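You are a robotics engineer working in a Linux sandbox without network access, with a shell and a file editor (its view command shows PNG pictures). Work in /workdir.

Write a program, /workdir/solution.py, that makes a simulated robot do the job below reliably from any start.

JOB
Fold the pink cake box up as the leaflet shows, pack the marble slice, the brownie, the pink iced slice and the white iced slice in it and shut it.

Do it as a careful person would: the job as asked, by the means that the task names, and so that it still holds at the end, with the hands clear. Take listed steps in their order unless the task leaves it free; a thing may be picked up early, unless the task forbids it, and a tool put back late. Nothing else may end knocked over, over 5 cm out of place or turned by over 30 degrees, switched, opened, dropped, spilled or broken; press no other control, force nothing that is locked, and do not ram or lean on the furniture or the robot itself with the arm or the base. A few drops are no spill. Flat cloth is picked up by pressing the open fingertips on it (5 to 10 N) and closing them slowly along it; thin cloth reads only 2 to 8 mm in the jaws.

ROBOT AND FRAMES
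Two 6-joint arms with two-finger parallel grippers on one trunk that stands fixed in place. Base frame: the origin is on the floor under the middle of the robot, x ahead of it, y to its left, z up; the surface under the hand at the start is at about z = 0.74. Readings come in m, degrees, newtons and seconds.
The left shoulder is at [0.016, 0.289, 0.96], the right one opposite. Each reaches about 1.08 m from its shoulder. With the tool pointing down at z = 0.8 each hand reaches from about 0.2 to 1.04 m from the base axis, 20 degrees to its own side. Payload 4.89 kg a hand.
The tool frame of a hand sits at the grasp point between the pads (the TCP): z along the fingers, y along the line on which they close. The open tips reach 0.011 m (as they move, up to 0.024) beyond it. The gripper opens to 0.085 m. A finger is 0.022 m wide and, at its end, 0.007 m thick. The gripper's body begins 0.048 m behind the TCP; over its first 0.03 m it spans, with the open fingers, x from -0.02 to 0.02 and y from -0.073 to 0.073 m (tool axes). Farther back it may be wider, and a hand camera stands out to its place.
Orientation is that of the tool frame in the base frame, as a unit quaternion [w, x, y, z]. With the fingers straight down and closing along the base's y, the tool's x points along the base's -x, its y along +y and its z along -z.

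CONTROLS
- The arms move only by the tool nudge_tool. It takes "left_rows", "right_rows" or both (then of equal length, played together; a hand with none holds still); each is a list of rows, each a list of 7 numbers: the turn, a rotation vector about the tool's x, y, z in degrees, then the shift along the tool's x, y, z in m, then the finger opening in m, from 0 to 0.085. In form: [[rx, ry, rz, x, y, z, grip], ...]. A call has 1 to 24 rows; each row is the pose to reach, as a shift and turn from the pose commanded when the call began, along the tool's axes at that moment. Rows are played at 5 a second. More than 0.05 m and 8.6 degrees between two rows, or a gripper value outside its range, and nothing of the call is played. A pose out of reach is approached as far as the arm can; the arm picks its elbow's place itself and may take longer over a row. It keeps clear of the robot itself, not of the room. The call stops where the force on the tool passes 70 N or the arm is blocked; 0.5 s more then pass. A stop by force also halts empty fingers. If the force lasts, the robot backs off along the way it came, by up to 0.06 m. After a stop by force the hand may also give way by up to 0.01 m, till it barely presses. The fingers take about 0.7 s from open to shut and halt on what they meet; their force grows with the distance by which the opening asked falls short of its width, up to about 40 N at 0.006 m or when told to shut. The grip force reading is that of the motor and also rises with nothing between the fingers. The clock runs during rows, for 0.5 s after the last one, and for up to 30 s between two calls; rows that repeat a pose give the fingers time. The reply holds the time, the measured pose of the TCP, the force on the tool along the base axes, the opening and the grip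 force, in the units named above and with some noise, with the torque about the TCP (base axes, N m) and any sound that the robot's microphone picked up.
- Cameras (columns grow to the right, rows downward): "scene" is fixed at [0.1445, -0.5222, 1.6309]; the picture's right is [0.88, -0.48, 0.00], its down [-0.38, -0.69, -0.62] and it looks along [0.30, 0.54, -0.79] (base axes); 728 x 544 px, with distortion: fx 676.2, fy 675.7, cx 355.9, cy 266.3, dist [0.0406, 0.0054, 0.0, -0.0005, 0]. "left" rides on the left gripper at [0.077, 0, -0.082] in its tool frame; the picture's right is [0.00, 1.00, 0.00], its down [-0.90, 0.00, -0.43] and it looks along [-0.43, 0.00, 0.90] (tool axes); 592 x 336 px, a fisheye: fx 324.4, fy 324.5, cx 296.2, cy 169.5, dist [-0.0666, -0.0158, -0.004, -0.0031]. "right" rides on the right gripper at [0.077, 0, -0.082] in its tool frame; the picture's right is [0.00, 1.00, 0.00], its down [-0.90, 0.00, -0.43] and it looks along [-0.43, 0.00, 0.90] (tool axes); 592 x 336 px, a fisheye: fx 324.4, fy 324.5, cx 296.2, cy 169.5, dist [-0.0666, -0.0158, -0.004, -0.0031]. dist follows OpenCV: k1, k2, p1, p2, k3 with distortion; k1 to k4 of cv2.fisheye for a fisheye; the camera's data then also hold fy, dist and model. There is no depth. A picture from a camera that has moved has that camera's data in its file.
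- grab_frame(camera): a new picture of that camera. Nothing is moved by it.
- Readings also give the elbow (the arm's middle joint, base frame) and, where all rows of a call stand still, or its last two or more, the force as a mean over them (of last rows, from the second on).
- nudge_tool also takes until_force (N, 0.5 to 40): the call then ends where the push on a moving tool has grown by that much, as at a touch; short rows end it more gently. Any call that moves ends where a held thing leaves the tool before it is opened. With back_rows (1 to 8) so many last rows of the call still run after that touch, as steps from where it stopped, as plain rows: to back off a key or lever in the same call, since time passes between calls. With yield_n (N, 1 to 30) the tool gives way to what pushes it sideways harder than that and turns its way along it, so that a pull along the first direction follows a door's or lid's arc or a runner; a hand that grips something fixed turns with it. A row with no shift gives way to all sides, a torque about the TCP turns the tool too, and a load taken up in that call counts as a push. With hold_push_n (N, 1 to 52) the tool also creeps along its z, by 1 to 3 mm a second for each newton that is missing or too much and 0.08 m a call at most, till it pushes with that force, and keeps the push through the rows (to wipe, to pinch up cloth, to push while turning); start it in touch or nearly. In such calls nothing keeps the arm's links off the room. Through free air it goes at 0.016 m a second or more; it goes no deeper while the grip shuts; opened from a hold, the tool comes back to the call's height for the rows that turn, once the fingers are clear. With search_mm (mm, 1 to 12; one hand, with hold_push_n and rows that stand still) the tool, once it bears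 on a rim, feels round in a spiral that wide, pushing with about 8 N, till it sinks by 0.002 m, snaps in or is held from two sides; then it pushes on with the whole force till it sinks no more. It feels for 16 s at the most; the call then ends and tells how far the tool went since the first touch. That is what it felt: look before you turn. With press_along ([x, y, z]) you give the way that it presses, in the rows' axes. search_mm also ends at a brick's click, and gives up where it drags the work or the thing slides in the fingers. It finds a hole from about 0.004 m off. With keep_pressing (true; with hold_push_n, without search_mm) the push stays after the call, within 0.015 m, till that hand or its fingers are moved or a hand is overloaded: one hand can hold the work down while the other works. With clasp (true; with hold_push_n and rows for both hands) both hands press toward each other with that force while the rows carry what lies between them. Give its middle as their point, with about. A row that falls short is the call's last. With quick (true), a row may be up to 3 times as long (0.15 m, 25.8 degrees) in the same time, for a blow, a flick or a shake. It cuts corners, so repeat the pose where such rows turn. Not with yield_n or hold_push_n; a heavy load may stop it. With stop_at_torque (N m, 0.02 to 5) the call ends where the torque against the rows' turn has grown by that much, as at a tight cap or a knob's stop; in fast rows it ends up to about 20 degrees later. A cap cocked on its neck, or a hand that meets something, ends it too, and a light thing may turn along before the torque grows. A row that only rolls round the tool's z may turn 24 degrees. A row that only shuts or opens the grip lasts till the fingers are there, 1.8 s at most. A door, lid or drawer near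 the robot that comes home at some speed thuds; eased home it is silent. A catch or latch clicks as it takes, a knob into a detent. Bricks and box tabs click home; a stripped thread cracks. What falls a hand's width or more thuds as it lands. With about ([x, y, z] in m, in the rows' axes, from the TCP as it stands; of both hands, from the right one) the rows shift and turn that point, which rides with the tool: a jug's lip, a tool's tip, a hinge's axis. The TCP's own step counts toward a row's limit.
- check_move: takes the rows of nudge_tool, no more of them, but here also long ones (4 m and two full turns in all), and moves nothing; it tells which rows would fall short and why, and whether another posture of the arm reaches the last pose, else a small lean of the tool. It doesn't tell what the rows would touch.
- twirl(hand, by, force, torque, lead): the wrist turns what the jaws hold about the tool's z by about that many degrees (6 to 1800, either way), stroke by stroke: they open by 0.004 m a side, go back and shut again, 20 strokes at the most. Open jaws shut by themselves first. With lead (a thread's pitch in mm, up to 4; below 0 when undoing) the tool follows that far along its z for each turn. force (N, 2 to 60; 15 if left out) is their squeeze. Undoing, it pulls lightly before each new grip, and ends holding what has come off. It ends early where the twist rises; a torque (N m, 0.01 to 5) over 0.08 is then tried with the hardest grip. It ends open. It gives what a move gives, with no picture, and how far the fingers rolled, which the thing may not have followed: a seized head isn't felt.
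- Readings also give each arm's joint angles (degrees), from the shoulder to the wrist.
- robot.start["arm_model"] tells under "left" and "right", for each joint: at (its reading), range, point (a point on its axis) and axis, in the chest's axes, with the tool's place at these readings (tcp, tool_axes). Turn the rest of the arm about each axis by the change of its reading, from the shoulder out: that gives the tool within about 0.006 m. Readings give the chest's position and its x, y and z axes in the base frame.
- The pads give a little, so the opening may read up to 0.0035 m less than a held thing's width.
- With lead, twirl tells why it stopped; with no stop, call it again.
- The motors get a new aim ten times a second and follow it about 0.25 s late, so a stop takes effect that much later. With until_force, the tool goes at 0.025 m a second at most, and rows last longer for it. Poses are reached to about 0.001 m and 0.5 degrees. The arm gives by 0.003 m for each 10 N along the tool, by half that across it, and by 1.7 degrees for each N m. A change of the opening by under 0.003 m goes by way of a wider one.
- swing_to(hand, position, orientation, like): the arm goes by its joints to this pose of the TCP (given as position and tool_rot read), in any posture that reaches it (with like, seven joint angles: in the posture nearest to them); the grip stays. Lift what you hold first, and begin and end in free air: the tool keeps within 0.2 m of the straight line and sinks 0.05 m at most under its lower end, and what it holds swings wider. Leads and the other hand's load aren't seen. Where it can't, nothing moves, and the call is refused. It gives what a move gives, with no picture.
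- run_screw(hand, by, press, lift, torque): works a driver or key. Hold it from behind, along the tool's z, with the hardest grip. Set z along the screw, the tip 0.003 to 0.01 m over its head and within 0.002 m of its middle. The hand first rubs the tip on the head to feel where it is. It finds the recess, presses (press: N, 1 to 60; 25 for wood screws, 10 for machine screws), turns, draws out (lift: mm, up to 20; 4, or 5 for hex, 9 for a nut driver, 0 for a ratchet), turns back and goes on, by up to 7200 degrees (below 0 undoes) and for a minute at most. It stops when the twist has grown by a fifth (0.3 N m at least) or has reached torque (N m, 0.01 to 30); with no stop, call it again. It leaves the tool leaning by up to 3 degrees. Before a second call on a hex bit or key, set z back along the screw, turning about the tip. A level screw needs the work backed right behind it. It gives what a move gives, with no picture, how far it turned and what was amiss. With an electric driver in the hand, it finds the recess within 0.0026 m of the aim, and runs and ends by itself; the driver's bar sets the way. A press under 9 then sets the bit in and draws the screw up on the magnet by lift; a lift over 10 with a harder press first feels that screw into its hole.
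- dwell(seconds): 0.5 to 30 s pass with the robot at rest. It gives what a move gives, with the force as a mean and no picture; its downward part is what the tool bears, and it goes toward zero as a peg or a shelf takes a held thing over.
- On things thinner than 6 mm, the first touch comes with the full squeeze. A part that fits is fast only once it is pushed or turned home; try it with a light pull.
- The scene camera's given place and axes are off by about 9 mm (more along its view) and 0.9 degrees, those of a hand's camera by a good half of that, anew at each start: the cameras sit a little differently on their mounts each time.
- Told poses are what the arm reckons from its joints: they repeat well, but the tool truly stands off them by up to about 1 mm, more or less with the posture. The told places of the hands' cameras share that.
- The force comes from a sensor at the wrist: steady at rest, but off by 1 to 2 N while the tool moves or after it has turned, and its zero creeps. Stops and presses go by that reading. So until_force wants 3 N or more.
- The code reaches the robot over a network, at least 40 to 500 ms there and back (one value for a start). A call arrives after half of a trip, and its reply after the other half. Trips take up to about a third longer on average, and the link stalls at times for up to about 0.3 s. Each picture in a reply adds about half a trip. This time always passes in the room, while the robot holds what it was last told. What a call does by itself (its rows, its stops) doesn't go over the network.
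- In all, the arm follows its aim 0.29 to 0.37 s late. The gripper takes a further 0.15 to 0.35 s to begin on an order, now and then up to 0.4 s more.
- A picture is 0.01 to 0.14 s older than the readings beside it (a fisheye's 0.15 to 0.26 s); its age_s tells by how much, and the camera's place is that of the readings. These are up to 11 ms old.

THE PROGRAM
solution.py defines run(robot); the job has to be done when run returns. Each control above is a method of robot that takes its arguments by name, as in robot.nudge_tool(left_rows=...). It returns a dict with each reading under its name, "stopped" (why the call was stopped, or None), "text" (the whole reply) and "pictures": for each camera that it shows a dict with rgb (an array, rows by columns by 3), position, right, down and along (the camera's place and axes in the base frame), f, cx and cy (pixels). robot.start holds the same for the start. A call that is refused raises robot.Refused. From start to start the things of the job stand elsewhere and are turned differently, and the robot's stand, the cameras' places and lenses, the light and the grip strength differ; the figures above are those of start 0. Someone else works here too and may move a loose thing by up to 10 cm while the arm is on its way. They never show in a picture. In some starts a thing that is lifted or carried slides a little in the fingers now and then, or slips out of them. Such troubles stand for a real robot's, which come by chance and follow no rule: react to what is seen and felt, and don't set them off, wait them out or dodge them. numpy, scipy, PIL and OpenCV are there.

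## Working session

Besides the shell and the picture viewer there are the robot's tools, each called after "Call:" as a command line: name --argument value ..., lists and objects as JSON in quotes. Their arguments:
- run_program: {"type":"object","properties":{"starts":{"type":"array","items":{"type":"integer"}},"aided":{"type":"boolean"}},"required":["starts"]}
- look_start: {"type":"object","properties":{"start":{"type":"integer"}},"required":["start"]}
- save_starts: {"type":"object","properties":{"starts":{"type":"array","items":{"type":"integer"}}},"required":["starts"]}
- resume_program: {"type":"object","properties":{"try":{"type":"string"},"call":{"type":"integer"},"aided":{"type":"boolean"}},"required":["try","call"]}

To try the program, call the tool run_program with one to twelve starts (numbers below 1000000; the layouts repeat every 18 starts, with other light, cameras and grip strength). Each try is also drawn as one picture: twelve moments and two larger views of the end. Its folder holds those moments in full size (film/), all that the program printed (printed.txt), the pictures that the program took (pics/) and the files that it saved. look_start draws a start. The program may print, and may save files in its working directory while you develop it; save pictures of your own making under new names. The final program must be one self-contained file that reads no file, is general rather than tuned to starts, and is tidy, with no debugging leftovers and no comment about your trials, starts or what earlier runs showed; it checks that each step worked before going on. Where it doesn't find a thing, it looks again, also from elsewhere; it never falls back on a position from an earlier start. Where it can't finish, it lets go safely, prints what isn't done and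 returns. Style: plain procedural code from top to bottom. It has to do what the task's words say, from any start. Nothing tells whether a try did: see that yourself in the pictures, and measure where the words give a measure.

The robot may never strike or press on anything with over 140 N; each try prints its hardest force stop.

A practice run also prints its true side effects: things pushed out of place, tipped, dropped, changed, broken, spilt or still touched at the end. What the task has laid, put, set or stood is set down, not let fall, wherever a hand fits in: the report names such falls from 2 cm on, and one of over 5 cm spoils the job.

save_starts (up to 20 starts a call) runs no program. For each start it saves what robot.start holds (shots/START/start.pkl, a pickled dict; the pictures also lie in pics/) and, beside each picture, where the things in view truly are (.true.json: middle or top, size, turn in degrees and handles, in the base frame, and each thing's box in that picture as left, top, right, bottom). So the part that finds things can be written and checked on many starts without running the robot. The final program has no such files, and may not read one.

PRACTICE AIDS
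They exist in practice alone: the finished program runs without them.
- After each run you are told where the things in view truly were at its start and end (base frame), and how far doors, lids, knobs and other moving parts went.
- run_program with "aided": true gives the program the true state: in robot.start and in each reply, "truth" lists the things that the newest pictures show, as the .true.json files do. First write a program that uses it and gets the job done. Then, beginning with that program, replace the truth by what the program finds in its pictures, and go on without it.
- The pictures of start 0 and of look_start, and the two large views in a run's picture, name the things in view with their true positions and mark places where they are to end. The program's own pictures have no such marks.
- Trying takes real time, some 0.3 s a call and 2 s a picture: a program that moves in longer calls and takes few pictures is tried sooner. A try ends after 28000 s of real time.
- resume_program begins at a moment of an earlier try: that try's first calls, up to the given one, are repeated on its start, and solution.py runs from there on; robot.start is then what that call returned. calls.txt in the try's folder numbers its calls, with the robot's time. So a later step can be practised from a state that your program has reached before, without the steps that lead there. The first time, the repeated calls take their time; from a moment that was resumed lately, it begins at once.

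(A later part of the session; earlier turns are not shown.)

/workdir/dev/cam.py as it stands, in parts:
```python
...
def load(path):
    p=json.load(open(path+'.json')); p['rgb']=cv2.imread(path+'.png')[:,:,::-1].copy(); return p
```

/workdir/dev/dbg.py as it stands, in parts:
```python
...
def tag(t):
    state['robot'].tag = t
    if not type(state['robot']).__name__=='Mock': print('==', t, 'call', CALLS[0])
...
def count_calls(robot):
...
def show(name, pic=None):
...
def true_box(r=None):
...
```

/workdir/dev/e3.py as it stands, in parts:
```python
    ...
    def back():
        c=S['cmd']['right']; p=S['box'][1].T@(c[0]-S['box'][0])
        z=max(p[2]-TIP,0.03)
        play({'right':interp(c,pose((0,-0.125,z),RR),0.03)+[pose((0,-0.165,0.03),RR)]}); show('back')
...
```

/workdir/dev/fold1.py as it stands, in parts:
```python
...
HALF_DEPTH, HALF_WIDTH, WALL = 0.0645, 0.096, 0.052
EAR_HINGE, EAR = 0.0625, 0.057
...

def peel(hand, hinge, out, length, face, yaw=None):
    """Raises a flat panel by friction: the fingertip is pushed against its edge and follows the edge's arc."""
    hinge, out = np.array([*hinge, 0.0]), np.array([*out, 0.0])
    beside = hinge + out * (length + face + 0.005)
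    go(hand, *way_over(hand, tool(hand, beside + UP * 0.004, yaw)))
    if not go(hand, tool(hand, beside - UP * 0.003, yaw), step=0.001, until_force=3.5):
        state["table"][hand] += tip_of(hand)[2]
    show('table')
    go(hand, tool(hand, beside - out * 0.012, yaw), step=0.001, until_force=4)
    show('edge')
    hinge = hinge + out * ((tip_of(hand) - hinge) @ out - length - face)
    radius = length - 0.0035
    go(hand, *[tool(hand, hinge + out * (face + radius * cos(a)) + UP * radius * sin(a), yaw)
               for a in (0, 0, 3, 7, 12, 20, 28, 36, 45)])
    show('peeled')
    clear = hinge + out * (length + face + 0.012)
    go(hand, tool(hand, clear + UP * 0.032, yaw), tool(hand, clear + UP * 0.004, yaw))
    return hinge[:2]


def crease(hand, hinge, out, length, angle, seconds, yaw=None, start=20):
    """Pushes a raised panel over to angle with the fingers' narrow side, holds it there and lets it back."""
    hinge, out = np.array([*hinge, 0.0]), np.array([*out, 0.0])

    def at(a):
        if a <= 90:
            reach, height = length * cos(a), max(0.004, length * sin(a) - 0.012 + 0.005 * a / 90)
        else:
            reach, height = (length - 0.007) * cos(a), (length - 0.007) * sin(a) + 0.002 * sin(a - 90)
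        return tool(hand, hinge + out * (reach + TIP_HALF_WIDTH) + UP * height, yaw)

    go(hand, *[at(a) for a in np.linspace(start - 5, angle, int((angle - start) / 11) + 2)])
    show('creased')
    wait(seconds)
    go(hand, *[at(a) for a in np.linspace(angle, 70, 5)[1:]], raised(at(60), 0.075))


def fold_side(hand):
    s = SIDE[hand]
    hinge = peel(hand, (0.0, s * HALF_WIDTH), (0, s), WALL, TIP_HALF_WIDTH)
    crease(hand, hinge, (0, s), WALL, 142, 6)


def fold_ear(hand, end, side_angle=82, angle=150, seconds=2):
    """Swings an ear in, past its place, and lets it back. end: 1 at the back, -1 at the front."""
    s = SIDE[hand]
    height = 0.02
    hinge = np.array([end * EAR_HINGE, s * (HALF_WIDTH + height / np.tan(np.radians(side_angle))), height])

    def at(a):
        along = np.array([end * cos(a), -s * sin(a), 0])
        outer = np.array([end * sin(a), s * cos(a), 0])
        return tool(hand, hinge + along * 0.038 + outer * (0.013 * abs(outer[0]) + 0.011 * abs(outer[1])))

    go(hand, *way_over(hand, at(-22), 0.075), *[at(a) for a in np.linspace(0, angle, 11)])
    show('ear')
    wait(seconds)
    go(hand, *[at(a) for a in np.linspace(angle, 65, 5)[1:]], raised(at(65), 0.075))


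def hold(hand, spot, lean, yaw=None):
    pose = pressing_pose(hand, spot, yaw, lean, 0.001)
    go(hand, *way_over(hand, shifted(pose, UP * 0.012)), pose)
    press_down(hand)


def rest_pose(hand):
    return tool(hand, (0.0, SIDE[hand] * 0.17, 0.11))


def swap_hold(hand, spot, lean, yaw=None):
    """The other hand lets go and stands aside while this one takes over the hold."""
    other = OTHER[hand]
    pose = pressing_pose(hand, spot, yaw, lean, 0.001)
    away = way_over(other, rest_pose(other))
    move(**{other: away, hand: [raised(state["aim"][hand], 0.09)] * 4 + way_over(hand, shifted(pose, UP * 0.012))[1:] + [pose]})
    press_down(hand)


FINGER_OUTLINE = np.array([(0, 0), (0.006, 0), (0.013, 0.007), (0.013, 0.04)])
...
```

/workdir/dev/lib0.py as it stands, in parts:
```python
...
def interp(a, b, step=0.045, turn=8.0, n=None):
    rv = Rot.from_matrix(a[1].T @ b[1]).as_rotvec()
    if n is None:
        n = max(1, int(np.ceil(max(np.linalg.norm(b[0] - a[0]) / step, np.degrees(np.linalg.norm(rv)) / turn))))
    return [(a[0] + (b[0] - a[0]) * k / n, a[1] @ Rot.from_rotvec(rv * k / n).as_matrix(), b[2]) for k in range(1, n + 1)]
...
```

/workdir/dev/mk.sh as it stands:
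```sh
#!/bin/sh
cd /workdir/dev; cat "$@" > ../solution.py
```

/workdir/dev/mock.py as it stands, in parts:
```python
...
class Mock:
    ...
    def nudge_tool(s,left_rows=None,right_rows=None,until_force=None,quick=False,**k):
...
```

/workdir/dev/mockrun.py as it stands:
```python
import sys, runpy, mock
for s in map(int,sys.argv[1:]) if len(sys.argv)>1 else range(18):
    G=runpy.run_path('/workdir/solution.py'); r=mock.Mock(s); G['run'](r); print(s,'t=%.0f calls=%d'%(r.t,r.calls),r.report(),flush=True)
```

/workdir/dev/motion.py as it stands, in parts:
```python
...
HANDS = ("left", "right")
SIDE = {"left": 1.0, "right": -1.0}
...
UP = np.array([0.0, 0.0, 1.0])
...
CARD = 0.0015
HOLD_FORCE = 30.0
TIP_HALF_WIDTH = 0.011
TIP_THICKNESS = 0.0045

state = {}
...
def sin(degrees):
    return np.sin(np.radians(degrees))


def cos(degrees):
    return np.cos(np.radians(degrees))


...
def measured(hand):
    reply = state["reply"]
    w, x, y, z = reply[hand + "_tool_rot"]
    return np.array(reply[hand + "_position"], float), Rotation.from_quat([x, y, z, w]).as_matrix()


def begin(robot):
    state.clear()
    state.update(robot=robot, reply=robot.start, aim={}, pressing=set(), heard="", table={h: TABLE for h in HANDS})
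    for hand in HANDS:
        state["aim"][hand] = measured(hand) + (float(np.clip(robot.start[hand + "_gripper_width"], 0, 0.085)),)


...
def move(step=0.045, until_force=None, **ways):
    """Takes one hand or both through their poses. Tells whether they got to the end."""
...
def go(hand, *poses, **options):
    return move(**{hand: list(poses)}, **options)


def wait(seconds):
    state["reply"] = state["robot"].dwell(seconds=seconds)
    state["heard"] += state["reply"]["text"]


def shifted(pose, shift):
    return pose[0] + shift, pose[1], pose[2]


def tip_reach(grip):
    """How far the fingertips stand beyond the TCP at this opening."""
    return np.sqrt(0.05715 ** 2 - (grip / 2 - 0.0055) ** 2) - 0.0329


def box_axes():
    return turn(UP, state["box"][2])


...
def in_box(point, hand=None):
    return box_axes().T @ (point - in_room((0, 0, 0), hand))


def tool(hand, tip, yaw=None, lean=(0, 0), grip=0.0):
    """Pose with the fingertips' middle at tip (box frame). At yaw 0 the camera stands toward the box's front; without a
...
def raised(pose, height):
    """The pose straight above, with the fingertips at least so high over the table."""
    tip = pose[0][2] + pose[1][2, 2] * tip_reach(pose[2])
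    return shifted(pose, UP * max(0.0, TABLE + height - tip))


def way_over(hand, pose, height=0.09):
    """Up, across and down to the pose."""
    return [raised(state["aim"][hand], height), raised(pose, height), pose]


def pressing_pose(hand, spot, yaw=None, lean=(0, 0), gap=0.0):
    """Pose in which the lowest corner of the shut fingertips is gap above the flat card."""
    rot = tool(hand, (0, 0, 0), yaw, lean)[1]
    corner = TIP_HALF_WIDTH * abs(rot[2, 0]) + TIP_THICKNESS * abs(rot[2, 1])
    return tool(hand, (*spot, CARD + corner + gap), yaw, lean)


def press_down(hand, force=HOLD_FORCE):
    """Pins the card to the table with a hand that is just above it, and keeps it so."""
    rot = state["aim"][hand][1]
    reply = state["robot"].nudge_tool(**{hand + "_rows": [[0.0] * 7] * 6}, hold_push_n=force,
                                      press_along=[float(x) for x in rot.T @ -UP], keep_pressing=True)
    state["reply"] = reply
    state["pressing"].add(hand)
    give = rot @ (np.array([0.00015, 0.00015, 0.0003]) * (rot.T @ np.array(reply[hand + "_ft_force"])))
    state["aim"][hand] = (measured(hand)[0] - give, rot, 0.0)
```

Call:
run_program --starts '[0,1]' --aided true

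```text
start 0: the program ran to its end; ended at 23 s after 10 calls; force stops 0; side effects: slice box is still touched; picture: runs/012_start0/film.png
truly, at the start (base frame, m): pink cake box middle [0.409, 0.124, 0.741], turned -104.0 degrees; marble slice middle [0.393, -0.274, 0.755], turned -45.0 degrees; pink cake box inside top [0.41, 0.124, 0.742], turned -104.0 degrees; brownie middle [0.453, -0.333, 0.755], turned -45.0 degrees; pink iced slice middle [0.523, -0.262, 0.755], turned -45.0 degrees; white iced slice middle [0.463, -0.203, 0.755], turned -45.0 degrees; pink cake box lid middle [0.581, 0.08, 0.741], turned to -0.0 degrees (shut 90.0, open 0.0); cake finger tray middle [0.458, -0.268, 0.745], turned -45.0 degrees; pink cake box lid flap middle [0.662, 0.059, 0.741], turned to -0.0 degrees (shut 90.0, open 0.0); pink cake box left lid wing middle [0.612, 0.188, 0.741], turned to 0.0 degrees (shut 90.0, open 0.0); pink cake box back wall middle [0.497, 0.102, 0.741], turned to -0.0 degrees (shut 90.0, open 0.0); pink cake box right lid wing middle [0.556, -0.029, 0.741], turned to 0.0 degrees (shut 90.0, open 0.0); pink cake box left back ear middle [0.527, 0.22, 0.741], turned to 0.0 degrees (shut 90.0, open 0.0); pink cake box right back ear middle [0.466, -0.016, 0.741], turned to 0.0 degrees (shut 90.0, open 0.0); pink cake box left side middle [0.44, 0.243, 0.741], turned to -0.0 degrees (shut 90.0, open 0.0); box leaflet middle [0.9, 0.09, 0.873], turned -88.0 degrees
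truly, at the end (base frame, m): pink cake box middle [0.41, 0.125, 0.741], turned -105.0 degrees; marble slice middle [0.393, -0.274, 0.755], turned -45.0 degrees; pink cake box inside top [0.411, 0.125, 0.742], turned -105.0 degrees; brownie middle [0.453, -0.333, 0.755], turned -45.0 degrees; pink iced slice middle [0.523, -0.262, 0.755], turned -45.0 degrees; white iced slice middle [0.463, -0.203, 0.755], turned -45.0 degrees; pink cake box back wall middle [0.498, 0.102, 0.741], turned to 0.1 degrees (shut 90.0, open 0.0); pink cake box right side middle [0.379, 0.007, 0.744], turned to 6.1 degrees (shut 90.0, open 0.0); pink cake box right back ear middle [0.466, -0.015, 0.744], turned to 0.1 degrees (shut 90.0, open 0.0); pink cake box left side middle [0.441, 0.243, 0.741], turned to 0.1 degrees (shut 90.0, open 0.0); pink cake box left back ear middle [0.528, 0.22, 0.741], turned to 0.1 degrees (shut 90.0, open 0.0); pink cake box right front ear middle [0.291, 0.031, 0.744], turned to -0.0 degrees (shut 90.0, open 0.0); pink cake box lid middle [0.582, 0.08, 0.741], turned to -0.1 degrees (shut 90.0, open 0.0); pink cake box front wall middle [0.322, 0.148, 0.741], turned to -0.0 degrees (shut 90.0, open 0.0); pink cake box wall top middle [0.295, 0.155, 0.741], turned to -0.0 degrees (shut 90.0, open 0.0); pink cake box left lid wing middle [0.614, 0.188, 0.741], turned to 0.0 degrees (shut 90.0, open 0.0)
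truly, parts that move: pink cake box lid turns from 90 (shut) to 0 (open) degrees: -0 at the start, -0.1 to -0 on the way, -0.1 at the end; pink cake box lid flap turns from 90 (shut) to 0 (open) degrees: -0 at the start, -0 to -0 on the way, -0 at the end; pink cake box left lid wing turns from 90 (shut) to 0 (open) degrees: 0 at the start, 0 to 0 on the way, 0 at the end; pink cake box back wall turns from 90 (shut) to 0 (open) degrees: -0 at the start, -0 to 0.1 on the way, 0.1 at the end; pink cake box right lid wing turns from 90 (shut) to 0 (open) degrees: 0 at the start, 0 to 0 on the way, 0 at the end; pink cake box left back ear turns from 90 (shut) to 0 (open) degrees: 0 at the start, 0 to 0.1 on the way, 0.1 at the end; pink cake box right back ear turns from 90 (shut) to 0 (open) degrees: 0 at the start, 0 to 0.1 on the way, 0.1 at the end; pink cake box left side turns from 90 (shut) to 0 (open) degrees: -0 at the start, -0 to 0.1 on the way, 0.1 at the end
== right side call 0
2 hold t=7 L[34.8,9.2,4.9] F[-7,-3,30] g0 R[-0.3,-170.8,109.5] F[2,-2,2] g0 |  | box[0, 0, 1] 0 tilt0 
4 table t=11 STOP L[34.9,9.2,4.9] F[-7,-3,30] g0 R[-0.1,-165.1,0.0] F[0,1,-1] g0 |  | box[0, 0, 1] 0 tilt0 
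5 w t=12 L[34.9,9.2,4.9] F[-7,-3,30] g0 R[-0.0,-165.0,0.1] F[0,1,0] g0 |  | box[0, 0, 1] 0 tilt0 
clock: 14.3
left_position: [0.4567, 0.1294, 0.7657]
left_tool_rot: [-0.071, 0.762, 0.592, -0.253]
left_ft_force: [-6.6, 0.9, 29.3]
left_mean force: [-7.12, -0.27, 29.71]
left_still pressing with: 30
left_torque: [0.43, -0.39, 0.12]
left_gripper_width: 0.0
left_grip_force: 32.6
left_joint angles: [11.8, 30.7, 0.0, 111.0, 115.7, 73.4, -96.3]
left_elbow: [0.271, 0.369, 1.3251]
right_position: [0.3696, -0.0286, 0.7643]
right_tool_rot: [-0.007, -0.614, 0.79, -0.003]
right_ft_force: [-3.2, -8.9, 2.0]
right_mean force: [-1.76, -4.95, 1.29]
right_torque: [-0.23, 0.09, 0.02]
right_gripper_width: 0.0
ri
6 push t=14 L[35.1,9.7,5.0] F[-7,-1,29] g0 R[-0.3,-158.1,0.3] F[-1,-9,2] g0 |  | box[1, 1, 1] -1 tilt0 
7 w t=16 L[35.3,10.0,4.7] F[-6,-1,29] g0 R[-0.2,-157.9,0.3] F[-1,-9,2] g0 |  | box[1, 1, 1] -1 tilt0 
clock: 20.4
left_position: [0.4572, 0.1299, 0.7653]
left_tool_rot: [-0.071, 0.762, 0.592, -0.253]
left_ft_force: [-5.9, 0.7, 29.3]
left_still pressing with: 30
left_torque: [0.54, -0.39, 0.07]
left_gripper_width: 0.0
left_grip_force: 32.5
left_joint angles: [11.8, 30.7, 0.0, 111.0, 115.7, 73.5, -96.3]
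left_elbow: [0.271, 0.369, 1.3251]
right_position: [0.3741, -0.0142, 0.7983]
right_tool_rot: [-0.002, -0.614, 0.79, 0.0]
right_ft_force: [0.4, 0.9, -0.6]
right_torque: [-0.12, 0.05, -0.01]
right_gripper_width: 0.0
right_grip_force: 31.6
right_joint angles: [37.1, 22.2, 0.0, 120.8, 142.8, 90.0, -3
8 up t=20 L[35.4,10.3,4.6] F[-6,-1,29] g0 R[0.5,-142.8,34.3] F[0,1,-1] g0 | rs=6 | box[1, 1, 1] -1 tilt0 
9 w t=22 L[35.5,10.3,4.6] F[-6,0,29] g0 R[0.5,-142.9,34.2] F[0,0,0] g0 | rs=6 | box[1, 1, 1] -1 tilt0 
10 back t=23 L[35.6,10.3,4.6] F[-6,0,29] g0 R[0.2,-172.1,34.3] F[0,0,0] g0 | rs=6 | box[1, 1, 1] -1 tilt0

start 1: the program ran to its end; ended at 21 s after 10 calls; force stops 0; side effects: slice box is still touched; picture: runs/012_start1/film.png
truly, at the start (base frame, m): pink cake box middle [0.379, 0.143, 0.741], turned -96.0 degrees; marble slice middle [0.378, -0.107, 0.755], turned -161.0 degrees; pink cake box inside top [0.381, 0.143, 0.742], turned -96.0 degrees; brownie middle [0.299, -0.134, 0.755], turned -161.0 degrees; pink iced slice middle [0.331, -0.229, 0.755], turned -161.0 degrees; white iced slice middle [0.411, -0.202, 0.755], turned -161.0 degrees; box leaflet middle [0.864, 0.229, 0.873], turned -86.0 degrees; pink cake box left lid wing middle [0.571, 0.236, 0.741], turned to 0.0 degrees (shut 90.0, open 0.0); pink cake box lid flap middle [0.639, 0.116, 0.741], turned to -0.0 degrees (shut 90.0, open 0.0); pink cake box left back ear middle [0.482, 0.255, 0.741], turned to 0.0 degrees (shut 90.0, open 0.0); pink cake box lid middle [0.556, 0.125, 0.741], turned to 0.0 degrees (shut 90.0, open 0.0); pink cake box back wall middle [0.47, 0.134, 0.741], turned to -0.0 degrees (shut 90.0, open 0.0); pink cake box left side middle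 [0.392, 0.265, 0.741], turned to -0.0 degrees (shut 90.0, open 0.0); blue stoneware crock middle [0.829, 0.595, 0.8], turned -90.0 degrees; pink cake box right lid wing middle [0.548, 0.013, 0.741], turned to 0.0 degrees (shut 90.0, open 0.0); pink cake box right back ear middle [0.456, 0.013, 0.741], turned to 0.0 degrees (shut 90.0, open 0.0)
truly, at the end (base frame, m): pink cake box middle [0.38, 0.144, 0.741], turned -96.0 degrees; marble slice middle [0.378, -0.107, 0.755], turned -161.0 degrees; pink cake box inside top [0.381, 0.144, 0.742], turned -96.0 degrees; brownie middle [0.299, -0.134, 0.755], turned -161.0 degrees; pink iced slice middle [0.331, -0.229, 0.755], turned -161.0 degrees; white iced slice middle [0.411, -0.202, 0.755], turned -161.0 degrees; pink cake box back wall middle [0.47, 0.134, 0.741], turned to 0.2 degrees (shut 90.0, open 0.0); pink cake box right side middle [0.367, 0.023, 0.743], turned to 5.4 degrees (shut 90.0, open 0.0); pink cake box left back ear middle [0.482, 0.255, 0.741], turned to 0.1 degrees (shut 90.0, open 0.0); pink cake box left side middle [0.393, 0.265, 0.741], turned to 0.1 degrees (shut 90.0, open 0.0); pink cake box right front ear middle [0.276, 0.033, 0.743], turned to -0.0 degrees (shut 90.0, open 0.0); pink cake box right back ear middle [0.456, 0.013, 0.743], turned to 0.1 degrees (shut 90.0, open 0.0); pink cake box lid middle [0.557, 0.125, 0.741], turned to -0.1 degrees (shut 90.0, open 0.0); pink cake box front wall middle [0.29, 0.154, 0.741], turned to -0.0 degrees (shut 90.0, open 0.0); cake finger tray middle [0.355, -0.168, 0.745], turned -161.0 degrees; pink cake box wall top middle [0.261, 0.157, 0.741], turned to -0.0 degrees (shut 90.0, open 0.0)
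truly, parts that move: pink cake box left lid wing turns from 90 (shut) to 0 (open) degrees: 0 at the start, 0 to 0 on the way, 0 at the end; pink cake box lid flap turns from 90 (shut) to 0 (open) degrees: -0 at the start, -0 to -0 on the way, -0 at the end; pink cake box left back ear turns from 90 (shut) to 0 (open) degrees: 0 at the start, 0 to 0.1 on the way, 0.1 at the end; pink cake box lid turns from 90 (shut) to 0 (open) degrees: 0 at the start, -0.1 to 0 on the way, -0.1 at the end; pink cake box back wall turns from 90 (shut) to 0 (open) degrees: -0 at the start, -0 to 0.2 on the way, 0.2 at the end; pink cake box left side turns from 90 (shut) to 0 (open) degrees: -0 at the start, -0 to 0.1 on the way, 0.1 at the end; pink cake box right lid wing turns from 90 (shut) to 0 (open) degrees: 0 at the start, 0 to 0 on the way, 0 at the end; pink cake box right back ear turns from 90 (shut) to 0 (open) degrees: 0 at the start, 0 to 0.1 on the way, 0.1 at the end
== right side call 0
2 hold t=7 L[35.4,10.4,5.1] F[-3,3,32] g0 R[-0.9,-171.0,110.2] F[1,4,2] g0 |  | box[0, 0, 1] -0 tilt0 
4 table t=10 STOP L[35.4,10.4,5.2] F[-2,3,28] g0 R[-0.8,-164.7,0.1] F[0,0,0] g0 |  | box[1, 0, 1] -0 tilt0 
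5 w t=12 L[35.4,10.4,5.2] F[-3,3,29] g0 R[-0.7,-164.6,0.2] F[0,0,0] g0 |  | box[1, 0, 1] -0 tilt0 
clock: 13.3
left_position: [0.426, 0.1561, 0.766]
left_tool_rot: [-0.052, 0.716, 0.648, -0.254]
left_ft_force: [-1.3, 3.5, 28.6]
left_mean force: [-1.57, 3.12, 28.66]
left_still pressing with: 30
left_torque: [0.28, 0.39, 0.26]
left_gripper_width: 0.0
left_grip_force: 29.0
left_joint angles: [8.1, 25.9, 0.0, 120.4, 122.0, 71.8, -91.6]
left_elbow: [0.2431, 0.3869, 1.342]
right_position: [0.3624, -0.0137, 0.7649]
right_tool_rot: [-0.002, -0.669, 0.743, -0.004]
right_ft_force: [-1.4, -11.4, 3.7]
right_mean force: [-0.73, -5.79, 2.12]
right_torque: [-0.25, -0.04, -0.01]
right_gripper_width: 0.0
ri
6 push t=13 L[35.5,10.4,5.2] F[-2,3,29] g0 R[-0.7,-158.1,0.9] F[0,-11,4] g0 |  | box[1, 1, 1] -0 tilt0 
7 w t=14 L[35.6,10.6,5.2] F[-2,4,29] g0 R[-0.8,-157.9,0.9] F[0,-11,4] g0 |  | box[1, 1, 1] -0 tilt0 
clock: 18.9
left_position: [0.4263, 0.1565, 0.7659]
left_tool_rot: [-0.052, 0.716, 0.648, -0.254]
left_ft_force: [-2.9, 3.1, 30.8]
left_still pressing with: 30
left_torque: [0.2, 0.39, 0.34]
left_gripper_width: 0.0
left_grip_force: 28.2
left_joint angles: [8.0, 25.9, 0.0, 120.3, 121.9, 71.8, -91.7]
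left_elbow: [0.2431, 0.3869, 1.342]
right_position: [0.3638, 0.0, 0.7982]
right_tool_rot: [0.002, -0.669, 0.743, -0.001]
right_ft_force: [0.1, 0.0, -0.3]
right_torque: [-0.01, 0.0, -0.01]
right_gripper_width: 0.0
right_grip_force: 31.5
right_joint angles: [39.2, 22.7, 0.0, 120.2, 143.0, 90.1, -44.9]
8 up t=19 L[35.7,10.8,5.1] F[-3,3,31] g0 R[-0.7,-144.1,34.2] F[0,0,0] g0 | rs=5 | box[1, 1, 1] -0 tilt0 
9 w t=20 L[35.8,10.9,5.1] F[-3,3,31] g0 R[-0.7,-144.2,34.1] F[0,0,0] g0 | rs=5 | box[1, 1, 1] -0 tilt0 
10 back t=21 L[35.8,10.9,5.1] F[-3,3,31] g0 R[-0.9,-173.5,34.8] F[0,0,0] g0 | rs=5 | box[1, 1, 1] -0 tilt0
```

```bash
cd /workdir/dev && python - <<'E'
s=open('motion.py').read()
i=s.index('def press_down')
s=s[:i]+'''def press(hand, way, force, keep=False, rows=5):
    """Pushes along way (box frame) until the force is there."""
    _, rot, grip = state["aim"][hand]
    options = {"keep_pressing": True} if keep else {}
    reply = state["robot"].nudge_tool(**{hand + "_rows": [[0.0] * 6 + [grip]] * rows}, hold_push_n=force,
                                      press_along=[float(x) for x in rot.T @ box_axes() @ way], **options)
    state["reply"] = reply
    state["heard"] += reply["text"]
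    give = rot @ (GIVE * (rot.T @ np.array(reply[hand + "_ft_force"])))
    state["aim"][hand] = (measured(hand)[0] - give, rot, grip)


def press_down(hand, force=HOLD_FORCE):
    """Pins the card to the table with a hand that is just above it, and keeps it so."""
    press(hand, -UP, force, keep=True)
    state["pressing"].add(hand)


'''
s=s.replace("HOLD_FORCE = 30.0\n","HOLD_FORCE = 30.0\nGIVE = np.array([0.00015, 0.00015, 0.0003])\n")
open('motion.py','w').write(s)
s=open('fold1.py').read()
i=s.index('def peel'); j=s.index('def crease')
s=s[:i]+'''def peel(hand, hinge, out, length, face, yaw=None):
    """Raises a flat panel by friction: the fingertip is pushed against its edge and follows the edge's arc."""
    hinge, out = np.array([*hinge, 0.0]), np.array([*out, 0.0])
    lean = -out[:2] * 1.5
    beside = hinge + out * (length + face + 0.005)
    go(hand, *way_over(hand, tool(hand, beside + UP * 0.003, yaw, lean)))
    go(hand, tool(hand, beside - UP * 0.003, yaw, lean), step=0.001, until_force=3.5)
    show('table')
    state["aim"][hand] = state["aim"][hand]
    go(hand, shifted(state["aim"][hand], -UP * 0.0003))
    press(hand, -out, 10)
    show('edge')
    start, radius = state["aim"][hand], length - 0.0035
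    go(hand, *[shifted(start, box_axes() @ (out * radius * (cos(a) - 1) + UP * radius * sin(a)))
               for a in (3, 7, 12, 20, 28, 36, 45)])
    show('peeled')
    hinge = hinge + out * ((in_box(start[0] + start[1][:, 2] * tip_reach(0)) - hinge) @ out - radius - face)
    clear = hinge + out * (length + face + 0.012)
    go(hand, tool(hand, clear + UP * 0.032, yaw), tool(hand, clear + UP * 0.004, yaw))
    show('left at')
    return hinge[:2]


'''+s[j:]
open('fold1.py','w').write(s)
E
cat > m2.py <<'E'
def run(robot):
    begin(count_calls(robot)); true_box()
    tag('right side'); swap_hold('left',(0.035,0.01),(24,18)); show('hold'); fold_side('right'); show('side')
    tag('left side'); true_box(); swap_hold('right',(0.035,-0.01),(24,-18)); show('hold'); fold_side('left'); show('side','left')
    tag('left ears'); true_box(); hold('right',(0.19,-0.04),(15,-20)); fold_ear('left',1); show('e','left'); fold_ear('left',-1); show('e','left')
    tag('right ears'); true_box(); swap_hold('left',(0.19,0.04),(15,20)); fold_ear('right',1); show('e','right'); fold_ear('right',-1); show('e','right')
E
./mk.sh motion.py fold1.py dbg.py m2.py; python mockrun.py 0
```

```text
0 t=106 calls=38 
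```

Call:
run_program --starts '[0]' --aided true

```text
start 0: the program ran to its end; ended at 114 s after 43 calls; force stops 0; side effects: slice box lid is still touched; picture: runs/013_start0/film.png
truly, at the start (base frame, m): pink cake box middle [0.409, 0.124, 0.741], turned -104.0 degrees; marble slice middle [0.393, -0.274, 0.755], turned -45.0 degrees; pink cake box inside top [0.41, 0.124, 0.742], turned -104.0 degrees; brownie middle [0.453, -0.333, 0.755], turned -45.0 degrees; pink iced slice middle [0.523, -0.262, 0.755], turned -45.0 degrees; white iced slice middle [0.463, -0.203, 0.755], turned -45.0 degrees; pink cake box lid middle [0.581, 0.08, 0.741], turned to -0.0 degrees (shut 90.0, open 0.0); cake finger tray middle [0.458, -0.268, 0.745], turned -45.0 degrees; pink cake box lid flap middle [0.662, 0.059, 0.741], turned to -0.0 degrees (shut 90.0, open 0.0); pink cake box left lid wing middle [0.612, 0.188, 0.741], turned to 0.0 degrees (shut 90.0, open 0.0); pink cake box back wall middle [0.497, 0.102, 0.741], turned to -0.0 degrees (shut 90.0, open 0.0); pink cake box right lid wing middle [0.556, -0.029, 0.741], turned to 0.0 degrees (shut 90.0, open 0.0); pink cake box left back ear middle [0.527, 0.22, 0.741], turned to 0.0 degrees (shut 90.0, open 0.0); pink cake box right back ear middle [0.466, -0.016, 0.741], turned to 0.0 degrees (shut 90.0, open 0.0); pink cake box left side middle [0.44, 0.243, 0.741], turned to -0.0 degrees (shut 90.0, open 0.0); box leaflet middle [0.9, 0.09, 0.873], turned -88.0 degrees
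truly, at the end (base frame, m): pink cake box middle [0.46, 0.085, 0.741], turned -97.0 degrees; marble slice middle [0.393, -0.274, 0.755], turned -45.0 degrees; pink cake box inside top [0.461, 0.084, 0.742], turned -97.0 degrees; brownie middle [0.453, -0.333, 0.755], turned -45.0 degrees; pink iced slice middle [0.523, -0.262, 0.755], turned -45.0 degrees; white iced slice middle [0.463, -0.203, 0.755], turned -45.0 degrees; pink cake box lid middle [0.636, 0.062, 0.741], turned to 0.1 degrees (shut 90.0, open 0.0); pink cake box right front ear middle [0.371, 0.019, 0.77], turned to 52.2 degrees (shut 90.0, open 0.0); pink cake box left lid wing middle [0.653, 0.173, 0.741], turned to 0.5 degrees (shut 90.0, open 0.0); pink cake box lid flap middle [0.718, 0.052, 0.741], turned to 0.6 degrees (shut 90.0, open 0.0); pink cake box back wall middle [0.55, 0.073, 0.741], turned to 0.1 degrees (shut 90.0, open 0.0); pink cake box wall top middle [0.341, 0.1, 0.741], turned to 0.7 degrees (shut 90.0, open 0.0); pink cake box inner wall middle [0.314, 0.103, 0.741], turned to 0.2 degrees (shut 90.0, open 0.0); pink cake box front wall middle [0.37, 0.096, 0.741], turned to -0.6 degrees (shut 90.0, open 0.0); pink cake box left back ear middle [0.533, 0.148, 0.77], turned to 84.7 degrees (shut 90.0, open 0.0); pink cake box right side middle [0.447, -0.014, 0.767], turned to 82.8 degrees (shut 90.0, open 0.0)
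truly, parts that move: pink cake box lid turns from 90 (shut) to 0 (open) degrees: -0 at the start, -0.1 to 0.4 on the way, 0.1 at the end; pink cake box lid flap turns from 90 (shut) to 0 (open) degrees: -0 at the start, -0 to 0.6 on the way, 0.6 at the end; pink cake box left lid wing turns from 90 (shut) to 0 (open) degrees: 0 at the start, 0 to 0.5 on the way, 0.5 at the end; pink cake box back wall turns from 90 (shut) to 0 (open) degrees: -0 at the start, -0.6 to 1.5 on the way, 0.1 at the end; pink cake box right lid wing turns from 90 (shut) to 0 (open) degrees: 0 at the start, 0 to 1 on the way, 1 at the end; pink cake box left back ear turns from 90 (shut) to 0 (open) degrees: 0 at the start, -5.1 to 150.4 on the way, 84.7 at the end; pink cake box right back ear turns from 90 (shut) to 0 (open) degrees: 0 at the start, -4.9 to 147 on the way, 83.9 at the end; pink cake box left side turns from 90 (shut) to 0 (open) degrees: -0 at the start, -0 to 140.2 on the way, 82.8 at the end
0] g0 |  | box[0, 0, 1] 0 tilt0 
6 edge t=14 L[35.2,9.0,5.0] F[-7,-2,29] g0 R[0.1,-158.7,0.3] F[-1,-7,4] g0 |  | box[0, 0, 1] 0 tilt0 
7 peeled t=16 L[35.4,9.5,4.9] F[-7,-2,29] g0 R[0.3,-143.5,35.0] F[0,-6,4] g0 | rs=45 | box[1, 1, 1] -1 tilt0 
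8 left at t=18 L[35.4,9.5,4.9] F[-7,-2,30] g0 R[0.1,-171.6,5.1] F[1,0,0] g0 | rs=18 | box[1, 1, 1] -1 tilt0 
9 creased t=21 L[35.5,9.3,5.0] F[-7,-2,30] g0 R[0.0,-72.7,31.1] F[-1,-2,2] g0 | rbe=-3 rfe=-3 rs=139 | box[1, 1, 1] -1 tilt0 
11 side t=30 L[35.7,9.4,5.0] F[-6,-1,29] g0 R[-0.1,-133.9,75.6] F[1,1,0] g0 | rs=82 | box[1, 1, 1] -1 tilt0 
== left side call 11
13 hold t=35 L[-0.1,170.3,110.2] F[-2,-1,2] g0 R[35.3,-8.6,5.1] F[-5,-5,31] g0 | rs=82 | box[0, 0, 1] -0 tilt0 
15 table t=39 STOP L[-0.4,164.2,0.2] F[0,1,0] g0 R[35.5,-8.5,5.1] F[-5,-5,31] g0 | rs=82 | box[0, 0, 1] -0 tilt0 
17 edge t=42 L[-0.7,159.4,0.2] F[-1,8,2] g0 R[35.6,-8.5,5.0] F[-4,-5,31] g0 | rs=82 | box[0, 0, 1] -0 tilt0 
18 peeled t=45 L[-0.3,145.5,35.6] F[-1,8,4] g0 R[35.7,-8.5,5.0] F[-4,-5,31] g0 | ls=43 rs=82 | box[0, 0, 1] -0 tilt0 
19 left at t=46 L[0.3,172.6,4.4] F[0,0,0] g0 R[35.8,-8.5,5.0] F[-5,-4,30] g0 | ls=17 rs=82 | box[0, 0, 1] -0 tilt0 
20 creased t=50 L[0.5,73.5,30.4] F[2,2,2] g0 R[36.2,-8.2,5.2] F[-5,-5,28] g0 | lbe=-4 lfe=-4 ls=140 rs=82 | box[0, 0, 1] 0 tilt0 
23 side t=59 L[-0.0,134.8,74.8] F[0,0,0] g0 R[36.4,-8.0,5.3] F[-4,-4,28] g0 | ls=82 rs=82 | box[1, 0, 1] 0 tilt0 
== left ears call 23
26 ear t=68 L[37.7,64.9,20.0] F[1,-1,0] g0 R[190.9,-41.6,5.0] F[-5,-5,31] g0 | lbe=150 ls=72 | box[-6, -22, 1] 6 tilt0 
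29 e t=74 L[93.8,70.3,74.7] F[0,0,0] g0 R[191.0,-41.6,5.1] F[-6,-3,30] g0 | lbe=85 ls=71 rs=82 | box[-6, -22, 1] 6 tilt0 
30 ear t=80 L[-44.7,67.5,20.6] F[-27,10,10] g0 R[200.1,-43.5,5.3] F[15,-6,29] g0 | bw=1 fw=-2 lfe=85 ls=92 rlw=1 | box[35, -27, 2] 3 tilt1 
33 e t=85 L[-93.2,70.7,74.2] F[0,0,-1] g0 R[198.9,-43.1,5.3] F[12,-6,29] g0 | fw=-1 lfe=48 ls=83 rlw=1 | box[34, -26, 1] 3 tilt0 
== right ears call 33
36 ear t=98 L[191.0,39.6,4.8] F[-7,-1,31] g0 R[37.5,-67.9,14.0] F[1,1,0] g0 | lbe=85 rbe=147 rlw=1 rs=81 | box[-4, 1, 1] 0 tilt0 
39 e t=103 L[191.1,39.6,4.8] F[-6,-1,30] g0 R[93.4,-73.1,68.7] F[1,0,0] g0 | lbe=85 ls=83 rbe=84 rlw=1 rs=79 | box[-4, 1, 1] -1 tilt0 
40 ear t=108 L[199.0,43.1,4.8] F[14,6,28] g0 R[-45.6,-70.1,15.5] F[-25,-9,10] g0 | bw=1 lbe=85 rfe=93 rs=92 | box[24, -1, 3] 4 tilt1 
43 e t=113 L[197.8,42.4,4.7] F[10,5,30] g0 R[-94.0,-73.4,68.2] F[1,1,0] g0 | lbe=85 rfe=52 rs=83 | box[23, -1, 1] 4 tilt0
```

```bash
cd /workdir/dev && cat > lay.py <<'E'
import json,numpy as np,matplotlib
E
python - <<'E'
import json,numpy as np,cv2
img=np.full((3*420,6*330,3),255,np.uint8)
for s in range(18):
    th={}
    for c in ['scene','left','right']:
        for t in json.load(open(f'/workdir/shots/{s}/pics/000_{c}.true.json'))['things']: th[t['name']]=t
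    ox,oy=(s%6)*330,(s//6)*420
    P=lambda x,y:(int(ox+165-(y-0.1)*280),int(oy+400-x*330*280/330))
    def rect(c,yaw,u0,u1,v0,v1,col):
        a=np.radians(yaw);U=np.array([np.cos(a),np.sin(a)]);V=np.array([-U[1],U[0]])
        cv2.polylines(img,[np.array([P(*(np.array(c[:2])+U*u+V*v)) for u,v in((u0,v0),(u1,v0),(u1,v1),(u0,v1))])],True,col,1)
    b=th['pink cake box'];y=b['yaw']+90
    rect(b['centre'],y,-.173,.283,-.096,.096,(200,0,200));rect(b['centre'],y,-.12,.12,-.148,.148,(200,0,200));rect(b['centre'],y,.123,.234,-.137,.137,(200,0,200))
    o='%d box %.2f %.2f %.0f'%(s,*b['centre'][:2],y)
    for n,t in th.items():
        if n.startswith('pink cake box'): continue
        sz=t.get('size',[.05,.05]);rect(t['centre'],t['yaw'],-sz[0]/2,sz[0]/2,-sz[1]/2,sz[1]/2,(0,0,0))
        if 'slice' not in n and n!='brownie': o+=' | %s %.2f %.2f %.0f'%(n.split()[-1],*t['centre'][:2],t['yaw'])
    cv2.circle(img,P(0.06,.42),18,(255,0,0));cv2.circle(img,P(0.06,-.42),18,(255,0,0));cv2.putText(img,str(s),(ox+10,oy+30),0,0.8,(0,0,0))
    cv2.line(img,P(0.45,0.6),P(0.45,-0.4),(200,200,200));cv2.line(img,P(0,0),P(1,0),(200,200,200))
    print(o)
cv2.imwrite('/workdir/w/lay.png',img)
E
```

```text
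0 box 0.41 0.12 -14 | tray 0.46 -0.27 -45 | leaflet 0.90 0.09 -88
1 box 0.38 0.14 -6 | leaflet 0.86 0.23 -86 | crock 0.83 0.59 -90
2 box 0.51 0.17 0
3 box 0.48 0.27 29 | tray 0.52 -0.17 162 | leaflet 0.94 0.29 -91
4 box 0.37 0.20 26 | leaflet 0.85 0.22 -90 | tray 0.43 -0.12 -91
5 box 0.35 0.17 7 | leaflet 0.86 0.25 -86 | tray 0.40 -0.14 -110
6 box 0.38 0.26 -16 | leaflet 0.85 0.28 -87
7 box 0.51 0.18 -1
8 box 0.36 0.05 -22 | leaflet 0.87 0.11 -91
9 box 0.44 0.21 13 | tray 0.50 -0.10 154
10 box 0.46 0.21 15 | tray 0.51 -0.11 20 | leaflet 0.96 0.16 -91
11 box 0.39 0.15 -5 | leaflet 0.87 0.22 -91
12 box 0.43 0.22 -17 | tray 0.43 -0.21 88 | leaflet 0.90 0.17 -92
13 box 0.45 0.19 -3 | tray 0.53 -0.14 -12
14 box 0.44 0.07 17
15 box 0.40 0.17 1 | leaflet 0.92 0.17 -89 | tray 0.41 -0.13 171
16 box 0.36 0.14 32 | tray 0.37 -0.23 -115 | leaflet 0.85 0.22 -92
17 box 0.43 0.18 -25
```

View /workdir/w/lay.png

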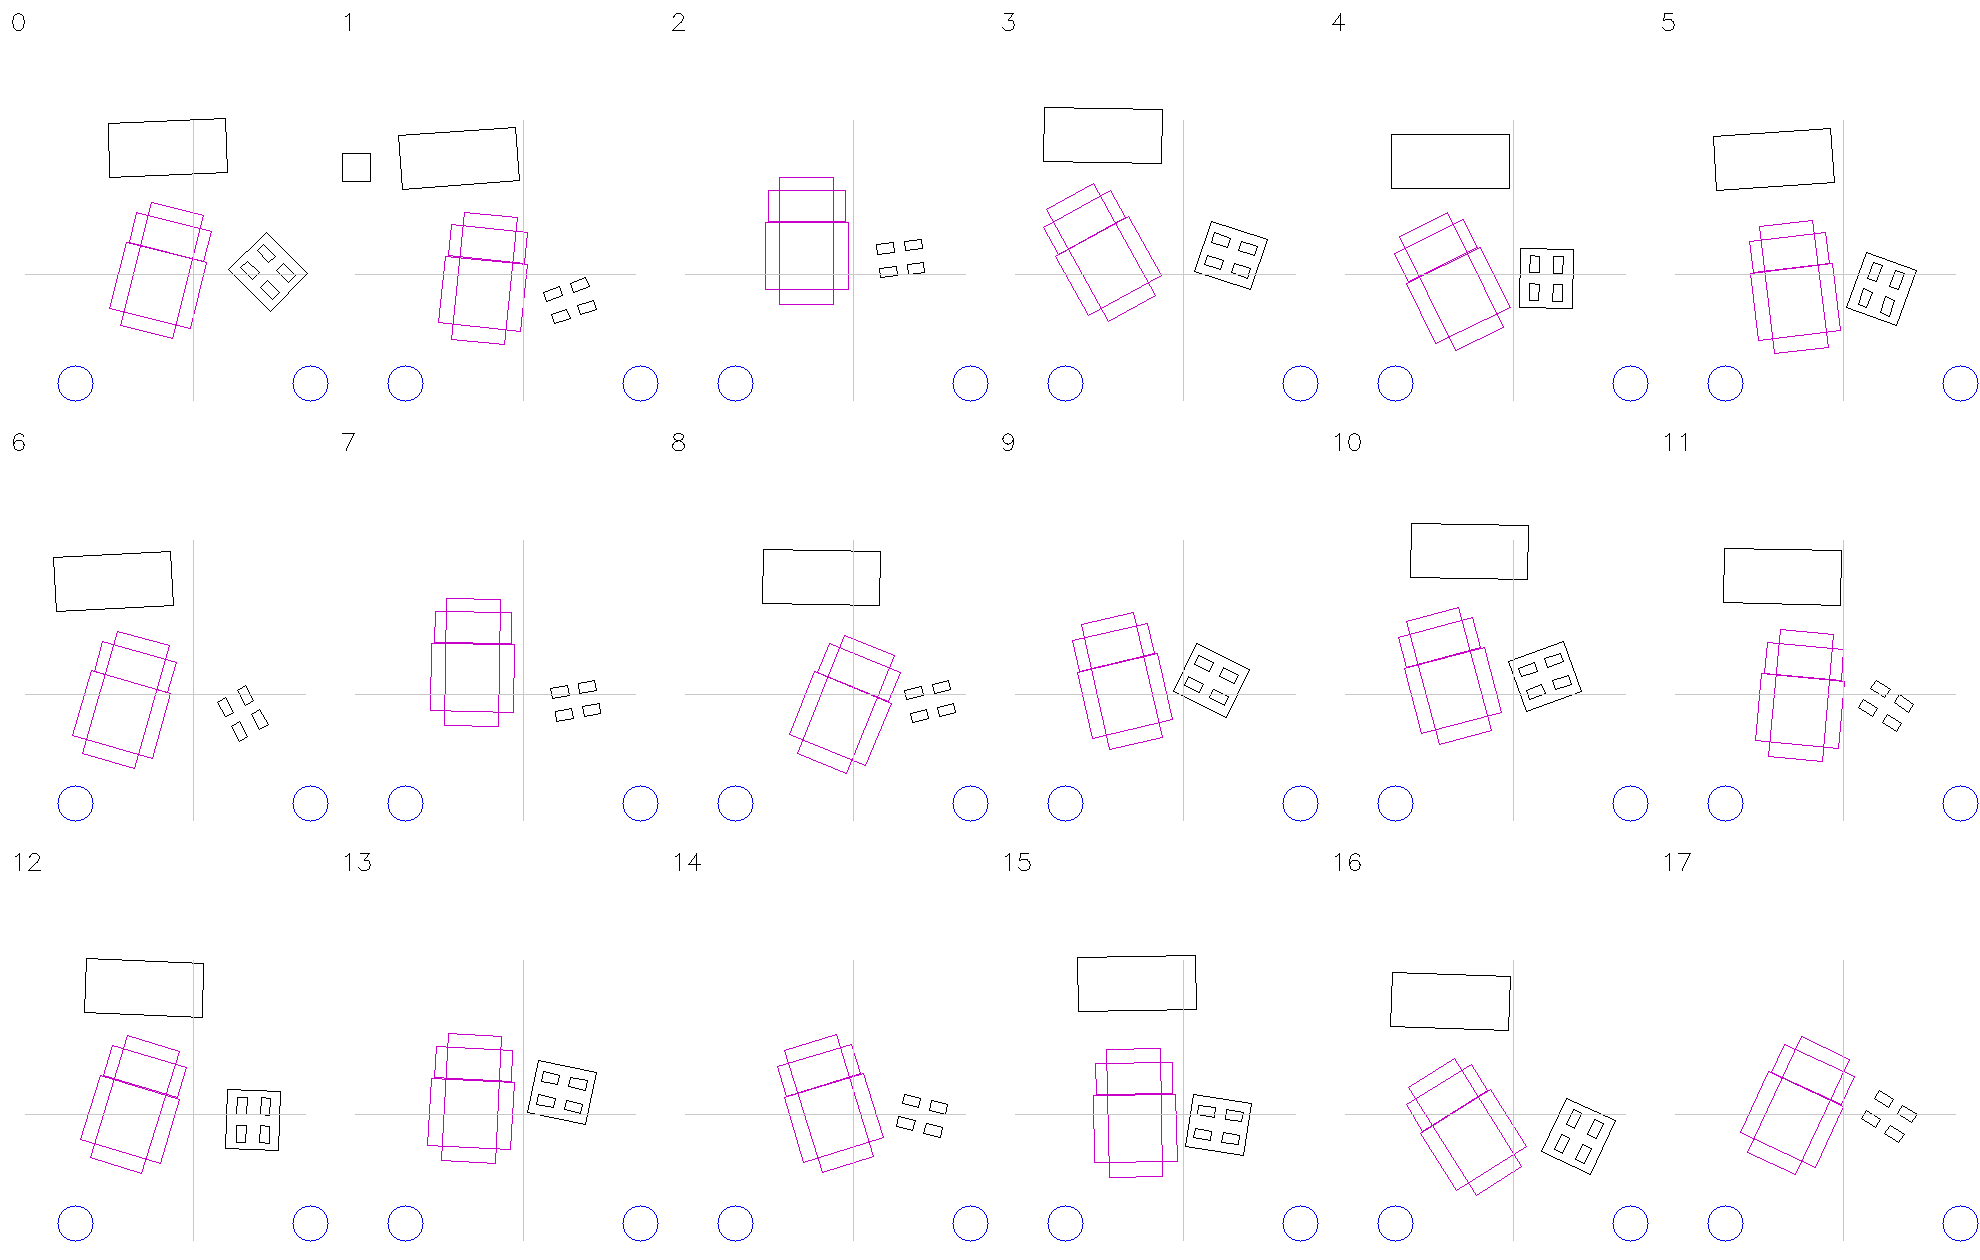

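```bash
cd /workdir/dev && python - <<'E'
s=open('fold1.py').read()
i=s.index('def fold_ear'); j=s.index('def hold(')
s=s[:i]+'''def fold_ear(hand, end, side_angle=82, angle=150, seconds=2):
    """Swings an ear in, past its place, and lets it back. end: 1 at the back, -1 at the front."""
    s = SIDE[hand]
    height = 0.014
    hinge = np.array([end * EAR_HINGE, s * (HALF_WIDTH + height / np.tan(np.radians(side_angle))), height])

    def at(a):
        along = np.array([end * cos(a), -s * sin(a), 0])
        outer = np.array([end * sin(a), s * cos(a), 0])
        lean = (0, s * np.interp(a, (45, 100), (13, 0)))
        return tool(hand, hinge + along * 0.038 + outer * (0.013 * abs(outer[0]) + 0.011 * abs(outer[1])), lean=lean)

    go(hand, *way_over(hand, at(-22), 0.075), *[at(a) for a in np.linspace(0, 75, 6)])
    show('ear')
    go(hand, *[at(a) for a in np.linspace(90, angle, 5)])
    show('ear')
    wait(seconds)
    go(hand, *[at(a) for a in np.linspace(angle, 65, 5)[1:]], raised(at(65), 0.075))


def slide_blank(goal):
    """Both hands press on the flat sides and carry the blank along the table."""
    spots = {hand: (0.0, SIDE[hand] * 0.122) for hand in HANDS}
    move(**{hand: way_over(hand, pressing_pose(hand, spots[hand], gap=0.004), 0.1) for hand in HANDS})
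    start, ways = state["box"].copy(), {hand: [] for hand in HANDS}
    steps = int(max(np.hypot(*(goal - start)[:2]) / 0.01, abs(goal[2] - start[2]) / 4)) + 1
    for k in [0, 0, 0] + list(range(1, steps + 1)):
        state["box"] = start + (goal - start) * k / steps
        for hand in HANDS:
            ways[hand].append(pressing_pose(hand, spots[hand], gap=-0.003))
    move(**ways)
    show('slid')
    move(**{hand: [raised(state["aim"][hand], 0.02), raised(state["aim"][hand], 0.1)] for hand in HANDS})


'''+s[j:]
open('fold1.py','w').write(s)
E
cat > m2.py <<'E'
def run(robot):
    begin(count_calls(robot)); true_box(); b=state['box']
    tag('slide'); slide_blank(np.array([max(b[0],min(0.45,b[0]+0.085)),b[1]+0.04,0])); show('s','left'); true_box()
    tag('right side'); swap_hold('left',(0.0,0.04),(0,25)); show('hold'); fold_side('right'); show('side')
    tag('left side'); swap_hold('right',(0.0,-0.04),(0,-25)); show('hold'); fold_side('left'); show('side','left')
    tag('left ears'); fold_ear('left',1); show('e','left'); fold_ear('left',-1); show('e','left')
    tag('right ears'); swap_hold('left',(0.0,0.04),(0,25)); fold_ear('right',1); show('e','right'); fold_ear('right',-1); show('e','right')
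E
cp m2.py m2k.py; sed -i "s/show('s','left'); true_box()/show('s','left')/" m2k.py; ./mk.sh motion.py fold1.py dbg.py m2k.py; python mockrun.py; ./mk.sh motion.py fold1.py dbg.py m2.py
```

```text
0 t=111 calls=43 
1 t=111 calls=43 
2 t=110 calls=43 
3 t=111 calls=43 
4 t=111 calls=43 [slide: self 20 (left)]
5 t=111 calls=43 [left ears: self 17 (left)]
6 t=111 calls=43 
7 t=110 calls=43 
8 t=112 calls=43 
9 t=110 calls=43 
10 t=110 calls=43 
11 t=111 calls=43 
12 t=110 calls=43 
13 t=110 calls=43 
14 t=110 calls=43 
15 t=110 calls=43 
16 t=112 calls=43 
17 t=111 calls=43 
```

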